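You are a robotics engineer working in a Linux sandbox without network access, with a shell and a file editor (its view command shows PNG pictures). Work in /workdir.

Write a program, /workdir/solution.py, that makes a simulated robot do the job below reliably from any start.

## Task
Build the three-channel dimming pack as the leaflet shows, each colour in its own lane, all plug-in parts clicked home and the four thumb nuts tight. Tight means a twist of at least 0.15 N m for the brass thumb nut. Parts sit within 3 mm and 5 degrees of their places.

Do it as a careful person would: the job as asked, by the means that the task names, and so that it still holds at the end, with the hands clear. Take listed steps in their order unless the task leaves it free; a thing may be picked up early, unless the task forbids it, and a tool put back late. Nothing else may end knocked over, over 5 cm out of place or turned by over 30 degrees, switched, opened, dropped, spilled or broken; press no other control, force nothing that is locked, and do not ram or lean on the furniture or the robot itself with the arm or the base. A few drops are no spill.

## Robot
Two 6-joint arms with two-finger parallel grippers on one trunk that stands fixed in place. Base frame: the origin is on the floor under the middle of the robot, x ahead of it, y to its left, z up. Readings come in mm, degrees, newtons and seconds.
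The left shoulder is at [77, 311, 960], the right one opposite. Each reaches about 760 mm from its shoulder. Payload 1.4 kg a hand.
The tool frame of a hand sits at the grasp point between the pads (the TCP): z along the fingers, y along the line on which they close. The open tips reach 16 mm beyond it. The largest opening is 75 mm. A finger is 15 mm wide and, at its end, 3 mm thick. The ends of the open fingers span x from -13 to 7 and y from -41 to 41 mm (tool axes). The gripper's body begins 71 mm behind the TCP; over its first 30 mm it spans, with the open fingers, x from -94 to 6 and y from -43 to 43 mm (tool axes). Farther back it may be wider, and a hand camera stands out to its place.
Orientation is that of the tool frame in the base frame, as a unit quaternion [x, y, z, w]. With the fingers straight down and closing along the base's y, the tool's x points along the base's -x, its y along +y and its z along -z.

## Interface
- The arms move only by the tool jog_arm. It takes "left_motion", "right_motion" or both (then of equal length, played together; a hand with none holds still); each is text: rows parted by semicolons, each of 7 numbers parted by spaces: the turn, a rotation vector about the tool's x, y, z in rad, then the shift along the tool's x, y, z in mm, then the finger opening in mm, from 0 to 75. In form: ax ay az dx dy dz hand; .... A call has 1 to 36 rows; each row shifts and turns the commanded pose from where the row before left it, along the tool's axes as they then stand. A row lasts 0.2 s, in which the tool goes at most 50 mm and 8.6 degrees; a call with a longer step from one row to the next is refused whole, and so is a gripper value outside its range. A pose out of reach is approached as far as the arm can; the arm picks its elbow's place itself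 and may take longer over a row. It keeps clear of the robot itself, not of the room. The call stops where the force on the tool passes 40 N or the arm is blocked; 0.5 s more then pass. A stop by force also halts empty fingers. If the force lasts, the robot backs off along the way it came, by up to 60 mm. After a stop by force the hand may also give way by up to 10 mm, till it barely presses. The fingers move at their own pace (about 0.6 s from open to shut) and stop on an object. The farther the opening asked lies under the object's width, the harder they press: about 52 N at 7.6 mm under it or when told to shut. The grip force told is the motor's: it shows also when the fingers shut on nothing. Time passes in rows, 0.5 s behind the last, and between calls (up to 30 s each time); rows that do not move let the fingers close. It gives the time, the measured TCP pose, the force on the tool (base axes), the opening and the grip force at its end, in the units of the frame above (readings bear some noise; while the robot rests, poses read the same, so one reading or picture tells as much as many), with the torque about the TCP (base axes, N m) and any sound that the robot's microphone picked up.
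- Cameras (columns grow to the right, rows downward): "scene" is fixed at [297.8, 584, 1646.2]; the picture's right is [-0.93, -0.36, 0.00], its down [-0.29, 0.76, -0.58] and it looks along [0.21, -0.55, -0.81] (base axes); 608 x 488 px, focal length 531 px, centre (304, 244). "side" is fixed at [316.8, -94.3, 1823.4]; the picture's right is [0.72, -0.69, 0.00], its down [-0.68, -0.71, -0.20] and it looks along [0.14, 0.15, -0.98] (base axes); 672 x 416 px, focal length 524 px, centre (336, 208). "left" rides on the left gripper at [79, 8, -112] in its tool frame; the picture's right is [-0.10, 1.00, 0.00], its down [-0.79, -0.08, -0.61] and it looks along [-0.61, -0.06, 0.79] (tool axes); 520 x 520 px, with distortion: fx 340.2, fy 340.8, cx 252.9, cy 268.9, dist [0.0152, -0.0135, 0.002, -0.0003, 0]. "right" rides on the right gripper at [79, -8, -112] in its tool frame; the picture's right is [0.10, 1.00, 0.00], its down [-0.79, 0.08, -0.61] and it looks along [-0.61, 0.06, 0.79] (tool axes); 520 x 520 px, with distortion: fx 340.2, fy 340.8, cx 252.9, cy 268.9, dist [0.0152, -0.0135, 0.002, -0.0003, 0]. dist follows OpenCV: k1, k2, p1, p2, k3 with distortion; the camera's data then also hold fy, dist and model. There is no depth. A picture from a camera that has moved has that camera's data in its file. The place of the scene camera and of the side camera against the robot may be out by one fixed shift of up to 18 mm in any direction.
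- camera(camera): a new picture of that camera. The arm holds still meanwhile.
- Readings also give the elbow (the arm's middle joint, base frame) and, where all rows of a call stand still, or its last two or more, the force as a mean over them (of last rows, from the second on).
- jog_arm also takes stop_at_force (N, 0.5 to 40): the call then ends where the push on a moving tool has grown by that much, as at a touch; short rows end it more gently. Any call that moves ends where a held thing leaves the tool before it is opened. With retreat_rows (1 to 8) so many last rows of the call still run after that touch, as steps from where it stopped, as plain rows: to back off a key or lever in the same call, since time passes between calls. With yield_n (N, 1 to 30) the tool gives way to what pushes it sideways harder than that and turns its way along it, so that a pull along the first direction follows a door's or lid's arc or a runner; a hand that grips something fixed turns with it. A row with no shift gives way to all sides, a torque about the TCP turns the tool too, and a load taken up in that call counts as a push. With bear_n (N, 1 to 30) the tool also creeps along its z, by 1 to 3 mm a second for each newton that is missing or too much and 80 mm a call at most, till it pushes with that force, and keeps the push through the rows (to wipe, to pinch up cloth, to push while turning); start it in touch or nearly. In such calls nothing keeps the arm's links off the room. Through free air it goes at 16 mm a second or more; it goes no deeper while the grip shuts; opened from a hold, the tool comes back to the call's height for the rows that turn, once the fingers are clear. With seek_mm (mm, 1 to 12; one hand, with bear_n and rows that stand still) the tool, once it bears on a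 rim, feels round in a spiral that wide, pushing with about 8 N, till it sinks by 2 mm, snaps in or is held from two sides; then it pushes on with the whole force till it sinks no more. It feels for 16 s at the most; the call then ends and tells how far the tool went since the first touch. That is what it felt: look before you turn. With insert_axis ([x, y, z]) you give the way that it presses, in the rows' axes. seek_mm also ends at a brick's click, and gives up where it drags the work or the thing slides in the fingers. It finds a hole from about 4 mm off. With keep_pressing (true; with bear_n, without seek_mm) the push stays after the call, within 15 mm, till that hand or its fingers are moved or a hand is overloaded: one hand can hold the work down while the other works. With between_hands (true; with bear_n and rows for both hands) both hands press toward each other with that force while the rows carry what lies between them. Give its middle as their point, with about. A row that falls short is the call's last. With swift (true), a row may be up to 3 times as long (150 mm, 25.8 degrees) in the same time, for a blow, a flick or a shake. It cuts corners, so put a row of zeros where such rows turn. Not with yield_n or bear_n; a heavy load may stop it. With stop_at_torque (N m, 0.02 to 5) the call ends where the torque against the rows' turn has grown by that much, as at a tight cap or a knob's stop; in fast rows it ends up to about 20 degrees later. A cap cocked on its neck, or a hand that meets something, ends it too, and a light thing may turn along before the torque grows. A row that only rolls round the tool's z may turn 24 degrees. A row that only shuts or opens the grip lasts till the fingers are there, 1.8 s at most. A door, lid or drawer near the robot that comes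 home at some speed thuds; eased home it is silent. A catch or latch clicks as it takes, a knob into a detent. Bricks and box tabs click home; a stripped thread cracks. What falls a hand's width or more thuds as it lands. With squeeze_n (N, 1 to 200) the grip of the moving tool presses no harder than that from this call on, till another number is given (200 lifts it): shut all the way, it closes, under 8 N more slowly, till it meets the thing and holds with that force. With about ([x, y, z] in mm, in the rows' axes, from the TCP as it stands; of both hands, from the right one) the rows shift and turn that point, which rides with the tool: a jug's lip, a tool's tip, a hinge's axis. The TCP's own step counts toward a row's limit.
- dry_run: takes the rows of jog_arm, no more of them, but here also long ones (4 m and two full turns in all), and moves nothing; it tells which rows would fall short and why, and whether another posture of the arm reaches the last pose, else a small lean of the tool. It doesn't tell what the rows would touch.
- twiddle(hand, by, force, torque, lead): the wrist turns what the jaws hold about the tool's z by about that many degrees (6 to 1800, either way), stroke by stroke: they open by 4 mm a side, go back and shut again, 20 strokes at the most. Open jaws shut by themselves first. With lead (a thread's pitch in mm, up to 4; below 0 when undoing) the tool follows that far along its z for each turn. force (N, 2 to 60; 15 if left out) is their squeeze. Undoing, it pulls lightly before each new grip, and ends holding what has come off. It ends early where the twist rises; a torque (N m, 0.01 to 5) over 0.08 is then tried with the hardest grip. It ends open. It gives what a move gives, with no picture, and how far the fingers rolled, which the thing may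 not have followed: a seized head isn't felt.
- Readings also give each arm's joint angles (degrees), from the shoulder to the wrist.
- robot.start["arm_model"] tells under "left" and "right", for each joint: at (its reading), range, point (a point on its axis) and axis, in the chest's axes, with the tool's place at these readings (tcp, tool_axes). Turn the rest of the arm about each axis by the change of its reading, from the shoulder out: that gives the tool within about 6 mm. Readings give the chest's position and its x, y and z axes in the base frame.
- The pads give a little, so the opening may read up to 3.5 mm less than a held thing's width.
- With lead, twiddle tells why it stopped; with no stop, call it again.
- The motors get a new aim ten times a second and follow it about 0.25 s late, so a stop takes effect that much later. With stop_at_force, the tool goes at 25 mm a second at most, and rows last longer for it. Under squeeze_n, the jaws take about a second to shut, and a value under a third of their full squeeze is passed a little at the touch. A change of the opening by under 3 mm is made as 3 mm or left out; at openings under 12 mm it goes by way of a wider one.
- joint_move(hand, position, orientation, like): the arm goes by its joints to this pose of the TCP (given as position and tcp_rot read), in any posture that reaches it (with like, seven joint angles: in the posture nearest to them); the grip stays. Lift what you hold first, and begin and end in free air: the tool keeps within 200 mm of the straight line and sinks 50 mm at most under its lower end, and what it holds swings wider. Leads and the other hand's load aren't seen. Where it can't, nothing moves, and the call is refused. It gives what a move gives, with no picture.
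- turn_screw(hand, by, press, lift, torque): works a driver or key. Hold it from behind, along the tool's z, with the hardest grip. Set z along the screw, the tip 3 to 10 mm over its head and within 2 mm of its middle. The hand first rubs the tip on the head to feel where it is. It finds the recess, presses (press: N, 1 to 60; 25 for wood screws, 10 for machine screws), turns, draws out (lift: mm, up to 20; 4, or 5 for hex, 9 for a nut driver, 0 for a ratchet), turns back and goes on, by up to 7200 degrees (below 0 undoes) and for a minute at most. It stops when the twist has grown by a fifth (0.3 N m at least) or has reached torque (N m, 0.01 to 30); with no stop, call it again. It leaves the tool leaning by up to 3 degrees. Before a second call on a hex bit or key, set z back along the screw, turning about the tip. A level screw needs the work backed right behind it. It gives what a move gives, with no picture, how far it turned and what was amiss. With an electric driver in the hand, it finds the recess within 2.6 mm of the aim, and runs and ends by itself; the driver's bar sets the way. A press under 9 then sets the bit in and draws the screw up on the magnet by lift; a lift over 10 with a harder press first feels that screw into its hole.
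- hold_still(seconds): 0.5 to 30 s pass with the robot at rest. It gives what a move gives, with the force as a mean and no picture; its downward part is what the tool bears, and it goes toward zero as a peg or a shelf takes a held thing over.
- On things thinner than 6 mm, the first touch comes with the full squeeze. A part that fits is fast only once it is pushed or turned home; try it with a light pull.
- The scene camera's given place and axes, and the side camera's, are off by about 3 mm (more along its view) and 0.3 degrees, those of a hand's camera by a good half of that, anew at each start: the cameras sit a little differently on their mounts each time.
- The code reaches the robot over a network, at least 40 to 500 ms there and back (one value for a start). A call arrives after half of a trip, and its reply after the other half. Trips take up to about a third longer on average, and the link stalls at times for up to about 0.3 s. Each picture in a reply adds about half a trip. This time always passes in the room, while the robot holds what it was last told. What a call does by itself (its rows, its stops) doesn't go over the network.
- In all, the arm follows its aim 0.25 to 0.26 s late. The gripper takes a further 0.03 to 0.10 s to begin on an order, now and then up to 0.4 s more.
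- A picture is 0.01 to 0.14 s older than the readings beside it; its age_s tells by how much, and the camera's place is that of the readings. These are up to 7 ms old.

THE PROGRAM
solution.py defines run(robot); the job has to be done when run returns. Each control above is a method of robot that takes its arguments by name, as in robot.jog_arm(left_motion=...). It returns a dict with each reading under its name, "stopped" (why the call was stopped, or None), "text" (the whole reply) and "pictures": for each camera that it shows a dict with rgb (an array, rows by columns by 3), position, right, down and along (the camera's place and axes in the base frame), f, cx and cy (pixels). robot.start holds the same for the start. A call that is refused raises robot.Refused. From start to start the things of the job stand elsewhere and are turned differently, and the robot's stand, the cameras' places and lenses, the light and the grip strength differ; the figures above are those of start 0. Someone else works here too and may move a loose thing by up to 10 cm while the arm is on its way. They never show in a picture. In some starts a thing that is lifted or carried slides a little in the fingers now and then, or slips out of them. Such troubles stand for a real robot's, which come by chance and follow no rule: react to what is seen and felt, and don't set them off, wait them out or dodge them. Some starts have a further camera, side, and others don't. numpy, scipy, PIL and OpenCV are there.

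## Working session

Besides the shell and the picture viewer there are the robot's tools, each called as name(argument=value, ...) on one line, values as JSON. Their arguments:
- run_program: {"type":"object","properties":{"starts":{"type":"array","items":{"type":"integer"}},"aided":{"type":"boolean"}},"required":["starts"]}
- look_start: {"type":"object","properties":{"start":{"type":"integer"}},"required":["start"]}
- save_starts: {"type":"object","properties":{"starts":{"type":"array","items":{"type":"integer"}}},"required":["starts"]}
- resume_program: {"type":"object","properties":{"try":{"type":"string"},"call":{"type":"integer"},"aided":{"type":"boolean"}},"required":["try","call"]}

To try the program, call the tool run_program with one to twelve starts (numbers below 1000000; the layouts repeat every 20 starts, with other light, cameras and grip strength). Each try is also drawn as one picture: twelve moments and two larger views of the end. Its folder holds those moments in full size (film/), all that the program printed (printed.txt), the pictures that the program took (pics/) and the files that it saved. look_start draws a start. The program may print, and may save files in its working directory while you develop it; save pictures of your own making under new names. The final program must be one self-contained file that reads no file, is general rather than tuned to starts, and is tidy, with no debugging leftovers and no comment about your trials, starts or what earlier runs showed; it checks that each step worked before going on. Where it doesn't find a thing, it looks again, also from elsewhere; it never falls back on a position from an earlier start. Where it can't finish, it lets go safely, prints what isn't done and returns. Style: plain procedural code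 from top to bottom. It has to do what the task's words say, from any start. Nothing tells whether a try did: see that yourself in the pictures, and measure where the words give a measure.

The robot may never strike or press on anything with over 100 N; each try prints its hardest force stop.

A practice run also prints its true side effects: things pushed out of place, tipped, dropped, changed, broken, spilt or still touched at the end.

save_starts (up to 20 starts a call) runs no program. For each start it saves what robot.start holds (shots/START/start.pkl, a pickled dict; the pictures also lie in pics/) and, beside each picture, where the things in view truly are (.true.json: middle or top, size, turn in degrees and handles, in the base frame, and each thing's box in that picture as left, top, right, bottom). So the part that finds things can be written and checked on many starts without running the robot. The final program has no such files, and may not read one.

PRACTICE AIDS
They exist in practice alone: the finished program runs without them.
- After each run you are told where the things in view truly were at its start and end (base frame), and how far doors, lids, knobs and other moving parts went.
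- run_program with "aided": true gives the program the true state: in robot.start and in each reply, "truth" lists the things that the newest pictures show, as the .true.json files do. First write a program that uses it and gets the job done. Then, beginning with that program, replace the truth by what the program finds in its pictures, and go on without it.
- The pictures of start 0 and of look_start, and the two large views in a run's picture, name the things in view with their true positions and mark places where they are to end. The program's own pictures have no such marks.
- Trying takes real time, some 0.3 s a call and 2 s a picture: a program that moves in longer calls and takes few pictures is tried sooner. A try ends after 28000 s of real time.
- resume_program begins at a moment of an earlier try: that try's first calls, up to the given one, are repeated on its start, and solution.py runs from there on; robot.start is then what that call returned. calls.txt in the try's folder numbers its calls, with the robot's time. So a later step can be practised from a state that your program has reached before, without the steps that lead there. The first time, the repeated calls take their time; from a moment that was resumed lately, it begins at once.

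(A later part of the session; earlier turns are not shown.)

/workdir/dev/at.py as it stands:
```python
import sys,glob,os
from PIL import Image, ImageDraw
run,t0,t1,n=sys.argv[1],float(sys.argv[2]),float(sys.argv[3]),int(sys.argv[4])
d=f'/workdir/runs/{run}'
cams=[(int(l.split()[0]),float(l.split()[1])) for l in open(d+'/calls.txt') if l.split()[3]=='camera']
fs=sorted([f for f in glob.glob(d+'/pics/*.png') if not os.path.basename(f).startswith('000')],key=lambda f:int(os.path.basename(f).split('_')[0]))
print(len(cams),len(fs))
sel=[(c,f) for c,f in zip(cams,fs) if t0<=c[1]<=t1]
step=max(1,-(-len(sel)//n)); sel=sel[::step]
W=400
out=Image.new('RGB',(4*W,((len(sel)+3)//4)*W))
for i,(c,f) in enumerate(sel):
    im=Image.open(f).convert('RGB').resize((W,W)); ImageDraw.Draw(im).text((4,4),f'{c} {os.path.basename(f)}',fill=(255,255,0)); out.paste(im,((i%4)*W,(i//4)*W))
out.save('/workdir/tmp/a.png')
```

```bash
cd /workdir; sed -n 845,905p runs/052_start276/calls.txt | awk '{printf "%s@%s:%s ", $1, $2, substr($4,1,3)}'; echo; python3 dev/at.py 052_start276 1440 1545 16; cat src/75_handle.py
```

```text
845@1440.3:jog 846@1442.0:jog 847@1443.6:jog 848@1444.8:joi 849@1448.0:jog 850@1448.4:cam 851@1451.6:jog 852@1452.0:cam 853@1455.3:jog 854@1455.7:cam 855@1458.1:jog 856@1459.2:joi 857@1463.7:jog 858@1464.1:cam 859@1466.3:jog 860@1468.4:jog 861@1469.8:jog 862@1471.4:jog 863@1472.8:jog 864@1474.2:jog 865@1475.3:jog 866@1476.6:jog 867@1477.7:joi 868@1479.0:jog 869@1480.4:jog 870@1482.1:jog 871@1483.3:joi 872@1486.7:jog 873@1487.1:cam 874@1490.7:jog 875@1492.1:jog 876@1493.2:joi 877@1496.3:jog 878@1496.7:cam 879@1499.5:jog 880@1499.9:cam 881@1502.5:jog 882@1502.9:cam 883@1504.7:jog 884@1505.8:joi 885@1510.4:jog 886@1510.9:cam 887@1514.7:jog 888@1515.0:cam 889@1517.6:jog 890@1518.1:cam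 891@1521.0:jog 892@1521.4:cam 893@1524.0:jog 894@1524.3:cam 895@1528.1:jog 896@1528.5:cam 897@1531.3:jog 898@1531.7:cam 899@1534.4:jog 900@1534.8:cam 901@1538.3:jog 902@1539.7:jog 903@1540.9:joi 904@1545.4:jog 905@1545.9:cam 
428 428
# ---------------------------------------------------------------------------------------------------- handling parts

RUN_UP, LIGHT_GRIP, FULL_GRIP = 18., 12, 200


def turned_spread(turn, covariance):
    """A covariance given in a frame's axes, in outer axes."""
    both = np.kron(np.eye(2), turn)
    return both @ covariance @ both.T


def refit(view, part, pose, *priors):
    """The pose at which one view shows a part, or None. Each further prior is looser, and has to fit clearly better."""
    if part['kind'] == 'plate':
        fit = fit_edges([view], PLATE, pose, priors[-1], (), (14, 5, 2.5), 40)
        #D log('    refit plate match %.2f n %d'%(fit['match'],fit['count']),step_between(pose,fit['pose'])/U6)
        return fit['pose'] if fit['match'] > .45 else None
    others = blockers_near(pose[:3, 3], part)
    in_front = rising_past(others, pose[:3, 3]) if 'grip' not in part else []
    outlines, body, fits = [outline_map(view, part['colour'], in_front)], KINDS[part['kind']]['body'], []
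    for rank, prior in enumerate(priors):
        guess = fit_outlines([view], outlines, body, pose[None], prior)[0][0]
        for fit in (fit_edges([view], part['shape'], pose, prior, others, (10, 4, 2.5), 24),
                    fit_edges([view], part['shape'], pose, prior, others, (4, 2.5), 1, guess)):
            misfit = fit_outlines([view], outlines, body, fit['pose'][None], spread(.01, .01))[2][0]
            fits.append(dict(fit, score=fit['match'] - misfit - .12 * rank))
    fit = max(fits, key=lambda fit: fit['score'])
    labels = labels_at(view, colour_labels(view), carry(fit['pose'], .6 * body))
    coloured = (labels == 1 + COLOURS.index(part['colour'])).sum() / max((labels != HIDDEN).sum(), 1)
    #D log('    refit',part['kind'],np.array([f['score'] for f in fits]),'match %.2f n %d col %.2f'%(fit['match'],fit['count'],coloured),step_between(pose,fit['pose'])/U6)
    return fit['pose'] if fit['match'] > np.interp(coloured, (.4, .6, 1), (.55, .35, .27)) else None


def along_sight(camera, pose, height):
    """The shift along a camera's line of sight that raises a pose by so much."""
    sight = unit((pose - camera)[:3, 3])
    return height * sight / min(sight[2], -.4)


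def check_grip(view, fresh=False):
    """Makes sure that the part is still held, and measures whether it has slid in the fingers.

    One view tells little about depth and lean, so unless the grip is fresh they count only together with a shift
    across the line of sight.
    """
    part, turn, doubt = state[view['hand']]['held'], view['tool'][:3, :3], .9 if fresh else .25
    if abs(view['gap'] - part['gap']) > 3:
        raise Trouble(f'the {part["kind"]} has slipped')
    steady = turned_spread(turn, spread(doubt, (.1, 2 * doubt, .1)))
    slid = turned_spread(turn, spread((1.5, doubt, 1.5), (.1, 6, .1))) + spread((0, 0, 3), 0)
    before = view['tool'] @ part['grip']
    pose = refit(view, part, before, steady, slid)
    if pose is not None:
        step, sight = step_between(before, pose), unit((before - view['camera'])[:3, 3])
        depth = step[:3] @ sight
        if np.linalg.norm(step[:3] - depth * sight) < max(1.5, .3 * abs(depth)):
            step[:3] -= (.5 if fresh else 1) * depth * sight
            step[3:] /= 1 if fresh else max(1, np.linalg.norm(step[3:]) / (1.5 * DEG))
        part['grip'] = inverse(view['tool']) @ nudged(before, step)


def creep(hand, goal, within):
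    """Goes straight to a goal close by, and settles there."""
    for _ in range(3):
        if apart(tool_pose(hand), goal) > 3:
            follow(hand, straight(hand, tool_pose(hand), goal), .3, learn=.7)
    settle(hand, goal, within)
    #D log('    creep',step_between(tool_pose(hand),goal)/U6)


def pick(part, plan):
    """Takes a part up from where it lies."""
    hand, hold = plan['hand'], plan['turned'] @ plan['grasp']
    take_turn(hand)
    askew = plan.get('askew', 0)
    travel(hand, raised(part['pose'] @ hold, APPROACH), min(plan['width'] + OPENING + askew, 75.))
    doubt = spread((3, 3, 1), (.5, .5, 3)) if part['resting'] else spread((3, 3, 1.5), (2, 2, 3))
    view = look(hand)
    pose = refit(view, part, part['pose'], doubt)
    forget(part)
    if pose is None and not sight_blocked(hand, part['pose'] @ hold, height_map(obstacles())):
        raise Trouble(f'the {part["kind"]} is no longer there')
    pose = part['pose'] if pose is None else pose
    if part['kind'] in KINDS and KINDS[part['kind']]['round']:
        pose = frame(along_sight(view['camera'], pose, -.8 * (pose - part['pose'])[2, 3])) @ pose
    creep(hand, raised(pose @ hold, APPROACH), 1.5)
    creep(hand, pose @ hold, .8)
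    gap = set_gap(hand, 0, squeeze_n=LIGHT_GRIP if askew else FULL_GRIP)
    #D log('    shut',gap,'for',plan['width'],reading(hand,'grasp_force'))
    if not -4.5 < gap - plan['width'] < 2.5 + askew:
        raise Trouble(f'the fingers missed the {part["kind"]}')
    landed = carry(inverse(pose @ hold), [tool_pose(hand)[:3, 3]])[0]
    part.update(pose=pose @ plan['turned'], grip=frame(-landed * [1, 0, 1]) @ inverse(plan['grasp']), gap=gap)
    state[hand]['held'] = part
    follow(hand, straight(hand, tool_pose(hand), raised(pose @ hold, APPROACH)), .3)
    check_grip(look(hand), fresh=True)


def let_go(hand, pose, opening):
    """Opens the fingers, notes where the part stays, and draws the hand up."""
    part = state[hand].pop('held')
    del part['grip']
    part['pose'] = pose
    state['parts'].append(part)
    set_gap(hand, reading(hand, 'finger_gap') + opening)
    follow(hand, straight(hand, tool_pose(hand), raised(tool_pose(hand), APPROACH)), .3)


def letting_go(plan):
    """The tool's pose for a release: by the grip as measured, or as planned where the arm can't follow that."""
    measured = plan['release'] @ inverse(state[plan['hand']]['held']['grip'])
    return measured if joint_slack(plan['hand'], measured) > 0 else plan['release'] @ plan['grasp']


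def set_down(plan):
    """Puts the held part on the mat, to be taken again in another way."""
    hand = plan['hand']
    part = state[hand]['held']
    travel(hand, raised(letting_go(plan), 14))
    check_grip(look(hand))
    creep(hand, raised(letting_go(plan), -1.2), 1.5)
    part.update(examined=False, staged=part.get('staged', 0) + 1, resting=True)
    let_go(hand, plan['rest'], OPENING + 3)


def deflection(hand, force, point, torque=(0, 0, 0)):
    """How far past their place the joints must be aimed to exert a force at a point, and a torque in N mm."""
    return arm_jacobian(hand, read_joints(hand), point).T @ np.r_[force, torque] / STIFFNESS * 1.07


def move_case(pose):
    """Notes that the case, with all that is fitted to it, stands elsewhere."""
    pose = case_pose([*pose[:2, 3], rotation_vector(pose[:3, :3])[2]])
    for part in state['parts']:
        if part.get('fitted'):
            part['pose'] = pose @ inverse(state['case']) @ part['pose']
    state['case'] = pose


def see_case(view):
    """The pose at which a view shows the case, going by the plate once that is on."""
    held, plate = state[view['hand']].get('held'), fitted_at(PLATE_SEAT)
    blockers = blockers_of(plate)[1:] + ([(held['shape'], view['tool'] @ held['grip'])] if held else [])
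    shape, place = (PLATE, PLATE_SEAT) if plate else (CASE, np.eye(4))
    for shift, reaches, tries in ((2.5, (10, 5, 3), 20), (8, (30, 8, 3), 150)):
        prior = spread((shift, shift, 2.5), (.4, .4, shift / 3))
        fit = fit_edges([view], shape, state['case'] @ place, prior, blockers, reaches, tries)
        #D log('    case match %.2f n %d'%(fit['match'],fit['count']),step_between(state['case']@place,fit['pose'])/U6)
        if fit['count'] > 60 and fit['match'] > .52 and abs((fit['pose'] - state['case'] @ place)[2, 3]) < 6.5:
            move_case(fit['pose'] @ inverse(place))
            return fit['pose'] @ inverse(place)
    raise Trouble('the case could not be made out')


def check_reach(hand, goal, bias):
    """Refuses a goal that the arm can't take with the grip that it has, or keeps missing."""
    if joint_slack(hand, goal) < -1 or np.linalg.norm(bias[:3]) > 14:
        raise Trouble(f'the {hand} arm cannot bring the {state[hand]["held"]["kind"]} to its seat')


def come_down(hand, goal, bias, depth=0.):
    """Descends evenly on the goal, aimed off by a bias, and on past it by a depth."""
    check_reach(hand, goal, bias)
    joints = straight(hand, raised(nudged(goal, bias), RUN_UP), raised(nudged(goal, bias), -depth))
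    top = readings_for(hand, raised(nudged(goal, bias), RUN_UP))
    lag = state[hand]['droop'] + FRICTION * np.clip((joints[-1] - top) / (.8 * DEG), -1, 1)
    run_up = paced(hand, [state[hand]['aim'], top + state[hand]['droop']], .4)
    if not play(hand, np.vstack([run_up, paced(hand, np.vstack([top, joints]) + lag, .13)])):
        raise Trouble(f'the {hand} arm was stopped: {state["reply"]["stopped"]}')


def sight_seat(hand, seat):
    """Where one view shows a seat, and the step from there to the held part."""
    view = look(hand)
    check_grip(view)
    seen = (state['case'] if state[hand]['held']['kind'] == 'plate' else see_case(view)) @ seat
    return seen, step_between(seen, view['tool'] @ state[hand]['held']['grip'])


def line_up(hand, seat, height):
    """Rehearses the descent on a seat, by views that show both part and seat.

    Gives the seat as these views place it, and the bias with which the tool has to be aimed.
    """
    part, seen, bias = state[hand]['held'], state['case'] @ seat, np.zeros(6)
    check_reach(hand, raised(seen, height) @ inverse(part['grip']), bias)
    travel(hand, raised(seen, height + RUN_UP) @ inverse(part['grip']))
    for count in range(1, 6):
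        goal = raised(seen, height + 3 * (count == 1)) @ inverse(part['grip'])
        come_down(hand, goal, bias)
        miss = step_between(tool_pose(hand), goal)
        bias += miss * (.9, .55, .45, .45, .45)[count - 1]
        seen = nudged(seen, step_between(seen, sight_seat(hand, seat)[0]) / min(count, 2))
        #D log('    line_up miss',miss/U6,'off',step_between(seen,tool_pose(hand)@part['grip'])/U6)
        if count > 1 and np.linalg.norm(miss[:2]) < 1.3:
            break
    return seen, bias
```

View /workdir/tmp/a.png

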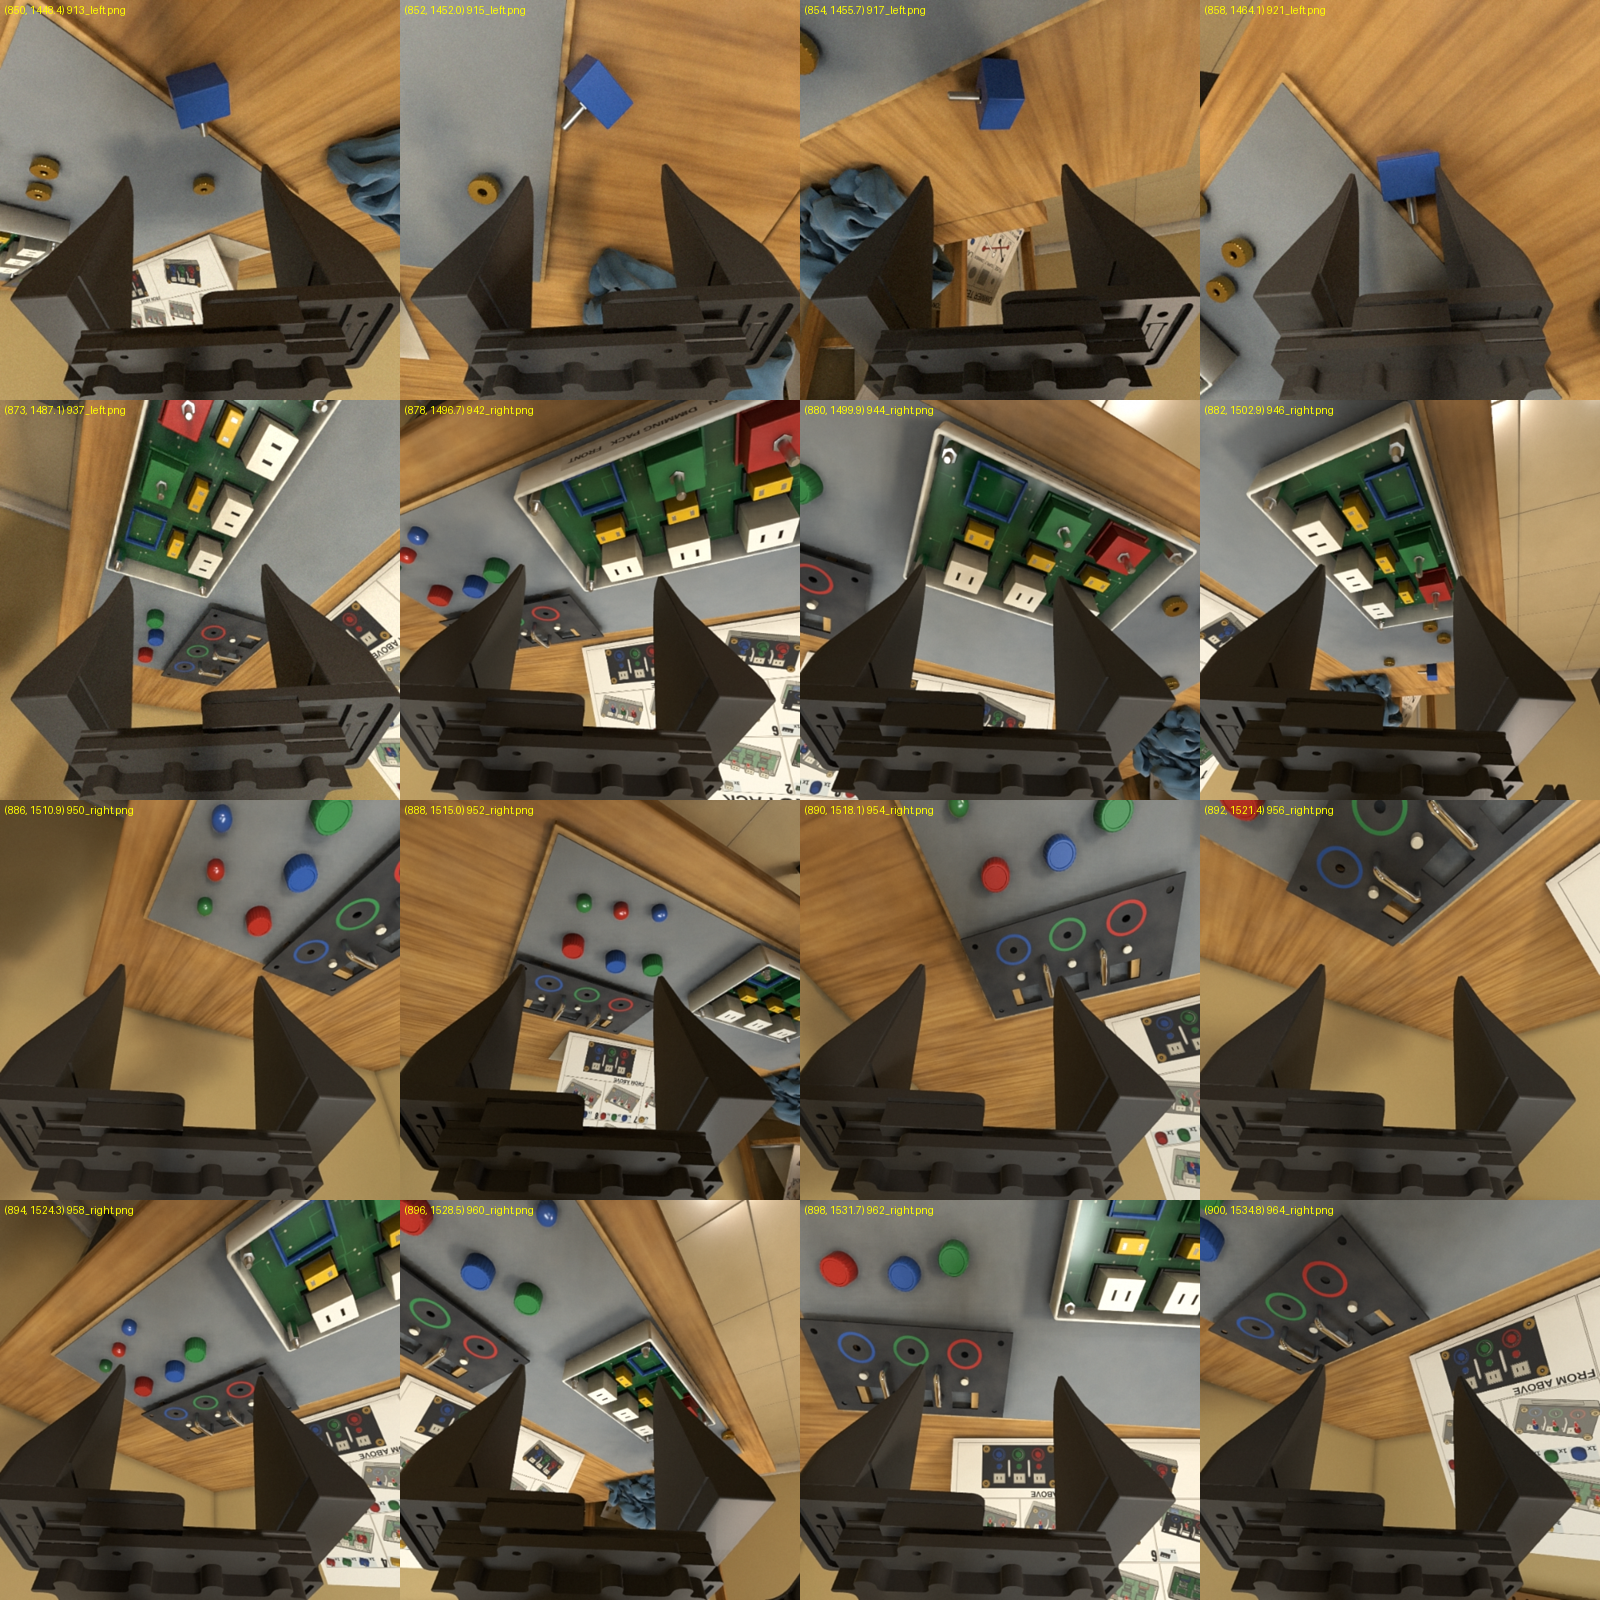

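```bash
cd /workdir; python3 dev/at.py 052_start269 975 1060 16; cp tmp/a.png tmp/b.png; python3 dev/at.py 052_start249 2015 2090 16; cat src/20_arm.py
```

```text
369 369
406 406
# ---------------------------------------------------------------------------------------------------- arm model

SHOULDER = {'left': np.array([60., 300., 960.]), 'right': np.array([60., -300., 960.])}
SHOULDER_OFFSET, UPPER_ARM, FOREARM, WRIST_LINK = 20., 264., np.array([245., 0., 60.]), 74.
WRIST_TO_TCP = np.array([44., 0., 166.3])
JOINT_LOW = np.array([-139, -82, -61, -173, -83, -111.8]) * DEG
JOINT_HIGH = np.array([139, 112, 80, -6.6, 83, 111.8]) * DEG
STIFFNESS = np.array([80., 80., 80., 10., 10., 10.]) * 1000
FRICTION = np.array([.28, .45, .3, .3, .3, .35]) * DEG
BACKLASH = .13 * DEG
LINK_WEIGHTS = np.array([12., 9., 4.5, 4., 7.])
BAR_CORNER = np.array([170., 440., 866.])
HAND_BALLS = np.array([[0, 24, 8, 8], [0, -24, 8, 8], [-44, 0, -83, 66], [81, 0, -119, 16], [-44, 0, -166, 67]], float)


def arm_chain(hand, joints):
    """Tool pose, a point on each joint axis, and the axes. At zero the upper arm stands and the fingers hang."""
    swing = about(2, joints[..., 0])
    upper, fore, wrist = (swing @ about(1, joints[..., 1:k].sum(-1)) for k in (2, 3, 4))
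    bent = wrist @ about(0, joints[..., 4])
    turn = bent @ about(2, joints[..., 5]) @ DOWN
    shoulder = SHOULDER[hand] + SHOULDER_OFFSET * swing[..., 0]
    elbow = shoulder + UPPER_ARM * upper[..., 2]
    knuckle = elbow + fore @ FOREARM
    centre = knuckle - WRIST_LINK * wrist[..., 2]
    points = np.stack([SHOULDER[hand] + 0 * shoulder, shoulder, elbow, knuckle, centre, centre], -2)
    axes = np.stack([swing[..., 2], swing[..., 1], swing[..., 1], swing[..., 1], wrist[..., 0], bent[..., 2]], -2)
    return frame(centre + turn @ WRIST_TO_TCP, turn), points, axes


def arm_pose(hand, joints):
    return arm_chain(hand, joints)[0]


def arm_joints(hand, pose, least_bend=1.):
    """Joints for a tool pose. A pose beyond reach is drawn in towards the shoulder, at its own height."""
    centre = pose[..., :3, 3] - pose[..., :3, :3] @ WRIST_TO_TCP - SHOULDER[hand]
    swing = np.arctan2(centre[..., 1], centre[..., 0])
    rest = about(2, -swing) @ pose[..., :3, :3] @ DOWN
    pitch = np.arctan2(rest[..., 0, 2], rest[..., 2, 2])
    out = np.hypot(centre[..., 0], centre[..., 1]) - SHOULDER_OFFSET + WRIST_LINK * np.sin(pitch)
    up = centre[..., 2] + WRIST_LINK * np.cos(pitch)
    length, crook = np.linalg.norm(FOREARM), math.atan2(FOREARM[0], FOREARM[2])
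    cosine = (out ** 2 + up ** 2 - UPPER_ARM ** 2 - length ** 2) / (2 * UPPER_ARM * length)
    bend = np.arccos(np.clip(cosine, -1, math.cos(least_bend * DEG)))
    along, across = UPPER_ARM + length * np.cos(bend), length * np.sin(bend)
    lean = np.arccos(np.clip(up / np.hypot(along, across), -1, 1)) - np.arctan2(across, along)
    bank, roll = -np.arcsin(np.clip(rest[..., 1, 2], -1, 1)), np.arctan2(rest[..., 1, 0], rest[..., 1, 1])
    return np.stack([swing, lean, bend - crook, pitch - lean - bend + crook, bank, roll], -1)


def arm_jacobian(hand, joints, point=None):
    """Step of a point on the tool (the TCP by default) for each radian of each joint."""
    pose, points, axes = arm_chain(hand, joints)
    point = pose[:3, 3] if point is None else point
    return np.vstack([np.cross(axes, point - points).T, axes.T])


def gravity_torques(hand, joints):
    pose, points, axes = arm_chain(hand, joints)
    gripper = carry(pose, [[-44, 0, -90]])
    masses = np.concatenate([(points[..., 1:4, :] + points[..., 2:5, :]) / 2, points[..., 5:, :], gripper], -2)
    borne = (np.arange(5) >= np.arange(6)[:, None] - 1) * LINK_WEIGHTS
    levers = borne @ masses - borne.sum(1)[:, None] * points
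    return (np.cross(levers, -UP) * axes).sum(-1) / 1000


def joint_errors(hand, joints, terms=None):
    """How far the joints truly lie from their readings: an offset and a sag under gravity."""
    terms = state[hand]['terms'] if terms is None else terms
    return terms[:6] + terms[6:12] * gravity_torques(hand, joints)


def camera_mount(hand, terms=None):
    terms = state[hand]['terms'] if terms is None else terms
    return nudged(state[hand]['mount'], terms[12:18])


def true_pose(hand, joints, terms=None):
    terms = state[hand]['terms'] if terms is None else terms
    return frame(terms[18:]) @ arm_pose(hand, joints + joint_errors(hand, joints, terms))


def readings_for(hand, pose):
    """The joint readings at which the tool truly has this pose."""
    joints = arm_joints(hand, frame(-state[hand]['terms'][18:]) @ pose, 18.)
    return np.clip(joints - joint_errors(hand, joints - joint_errors(hand, joints)), JOINT_LOW, JOINT_HIGH)


def body_room(hand, joints):
    """How far the hand stays from the bar that carries the arms, from its own shoulder and from its upper arm."""
    pose, points, _ = arm_chain(hand, joints)
    balls, shoulder = carry(pose, HAND_BALLS[:, :3]), points[..., 1:2, :]
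    upper = points[..., 2:3, :] - shoulder
    beyond = np.stack([balls[..., 0], np.abs(balls[..., 1]), balls[..., 2]], -1) - BAR_CORNER
    bar = np.linalg.norm(np.maximum(beyond, 0), axis=-1) + np.minimum(beyond.max(-1), 0)
    base = np.linalg.norm(balls - SHOULDER[hand] + 40 * UP, axis=-1) - 92
    share = np.clip(((balls - shoulder) * upper).sum(-1, keepdims=True) / UPPER_ARM ** 2, 0, 1)
    arm = np.linalg.norm(balls - shoulder - share * upper, axis=-1) - 50
    return (np.minimum(np.minimum(bar, base), arm) - HAND_BALLS[:, 3]).min(-1)


def joint_slack(hand, pose):
    """The least room, in degrees, that any joint has left at a pose; negative where it can't be reached.

    Room to the robot's own body counts as well. Each setback allows a closer pass; the arm keeps clear by itself.
    """
    true = arm_joints(hand, frame(-state[hand]['terms'][18:]) @ pose)
    read = true - joint_errors(hand, true)
    slack = np.minimum(np.minimum(read - JOINT_LOW, JOINT_HIGH - read).min(-1), true[..., 2] - JOINT_LOW[2] - 3 * DEG)
    return np.minimum(slack / DEG, body_room(hand, read) / 3 + min(state['setbacks'], 4))
```

View /workdir/tmp/b.png

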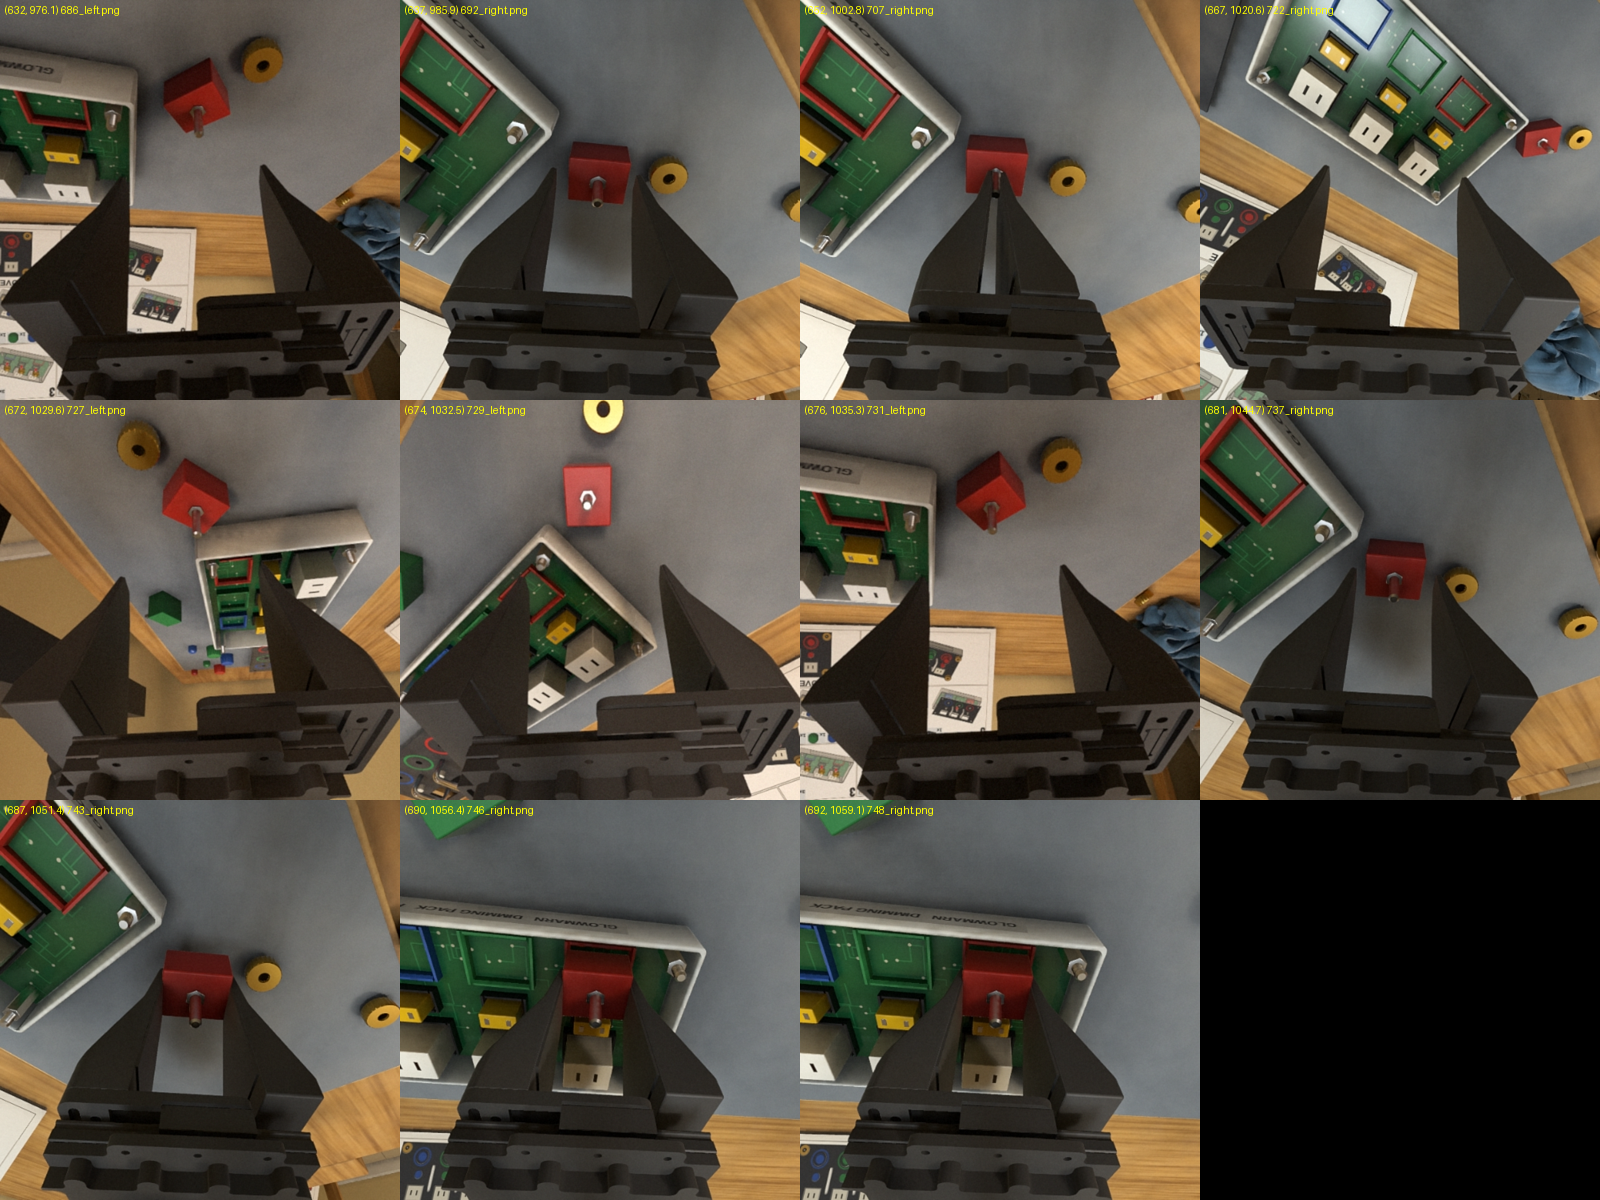

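View /workdir/tmp/a.png

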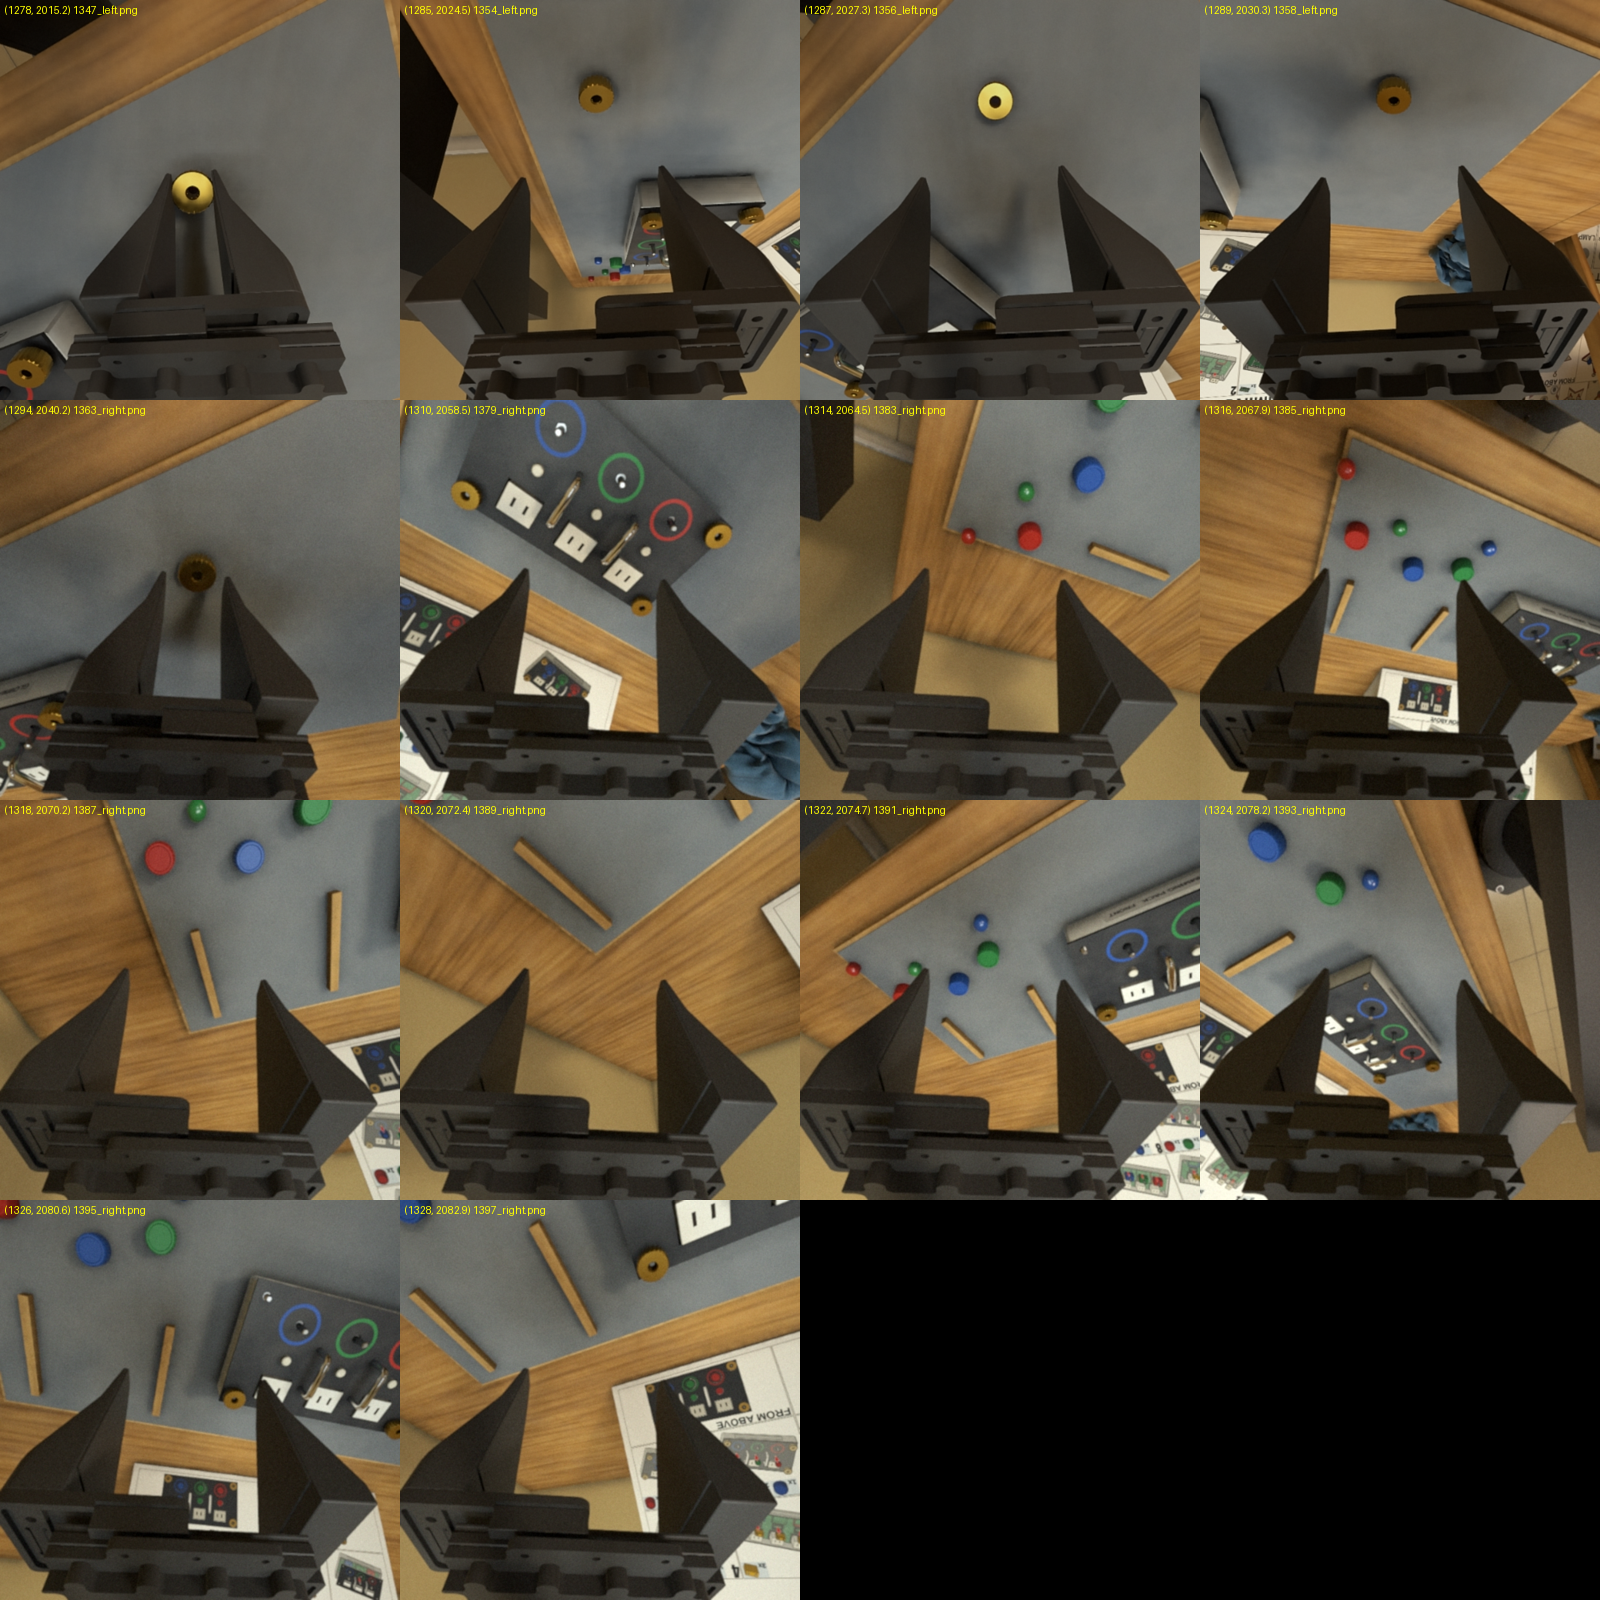

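```bash
cd /workdir; sed -n 1,104p solution.py; grep -n '#' solution.py | grep -v -- '-------' ; grep -n -i 'truth\|open(\|pickle\|np.load\|imwrite\|debug\|trial' solution.py; cmp solution.py tmp/solution_052.py && echo same
```

```text
"""Builds the three-channel dimming pack.

The hand cameras do the measuring. Sightings of the fixed case calibrate each arm, shape models fitted to the
pictures give the pose of every part, and a small search finds grasps (with regrasps on the mat where a part lies
the wrong way). Lengths are in mm and angles in radians; poses are 4 x 4 matrices in the base frame.
"""
import contextlib
import itertools
import math

import cv2
import numpy as np
from scipy.optimize import least_squares
from scipy.spatial import ConvexHull
from scipy.spatial.transform import Rotation

DEG = math.pi / 180
UP = np.array([0., 0., 1.])
DOWN = np.diag([-1., 1., -1.])
HANDS = ('left', 'right')

state = {}


class Trouble(Exception):
    """A step did not go as planned."""


# ---------------------------------------------------------------------------------------------------- geometry

def about(axis, angle):
    """Rotation about a coordinate axis (0, 1 or 2); the angle may be an array."""
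    i, j = (axis + 1) % 3, (axis + 2) % 3
    turn = np.zeros(np.shape(angle) + (3, 3))
    turn[..., axis, axis] = 1
    turn[..., i, i] = turn[..., j, j] = np.cos(angle)
    turn[..., j, i] = np.sin(angle)
    turn[..., i, j] = -np.sin(angle)
    return turn


def rotation(vector):
    return Rotation.from_rotvec(np.array(vector, float)).as_matrix()


def rotation_vector(turn):
    return Rotation.from_matrix(turn).as_rotvec()


def frame(position=(0, 0, 0), turn=np.eye(3)):
    position = np.asarray(position, float)
    pose = np.zeros(np.broadcast_shapes(position.shape[:-1], turn.shape[:-2]) + (4, 4))
    pose[..., :3, :3], pose[..., :3, 3], pose[..., 3, 3] = turn, position, 1
    return pose


def inverse(pose):
    back = np.swapaxes(pose[..., :3, :3], -1, -2)
    return frame(-(back @ pose[..., :3, 3:])[..., 0], back)


def carry(pose, points):
    """Points given in a frame, seen from outside it."""
    return np.asarray(points, float) @ np.swapaxes(pose[..., :3, :3], -1, -2) + pose[..., None, :3, 3]


def nudged(pose, step):
    """The pose shifted by step[:3] and turned about its own origin by step[3:], both in outer axes."""
    step = np.asarray(step, float)
    return frame(pose[..., :3, 3] + step[..., :3], rotation(step[..., 3:]) @ pose[..., :3, :3])


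def step_between(start, end):
    """The step for which nudged(start, step) is end."""
    turn = rotation_vector(end[..., :3, :3] @ np.swapaxes(start[..., :3, :3], -1, -2))
    return np.concatenate([end[..., :3, 3] - start[..., :3, 3], turn], -1)


def raised(pose, height):
    return frame(pose[..., :3, 3] + np.multiply.outer(height, UP), pose[..., :3, :3])


def apart(first, second):
    """The distance between the origins of two poses."""
    return np.linalg.norm(first[..., :3, 3] - second[..., :3, 3], axis=-1)


def unit(vector):
    return vector / np.maximum(np.linalg.norm(vector, axis=-1, keepdims=True), 1e-9)


def spread(shift, turn):
    """Covariance of a step, from its deviations in mm and degrees."""
    return np.diag(np.r_[np.ones(3) * shift, np.ones(3) * turn * DEG] ** 2)


def tool_turn(yaw, tilt):
    """Fingers down, then leaned forward (camera low) by tilt and turned about the vertical by yaw."""
    return about(2, yaw) @ about(1, -tilt) @ DOWN


# ---------------------------------------------------------------------------------------------------- arm model

SHOULDER = {'left': np.array([60., 300., 960.]), 'right': np.array([60., -300., 960.])}
same
```

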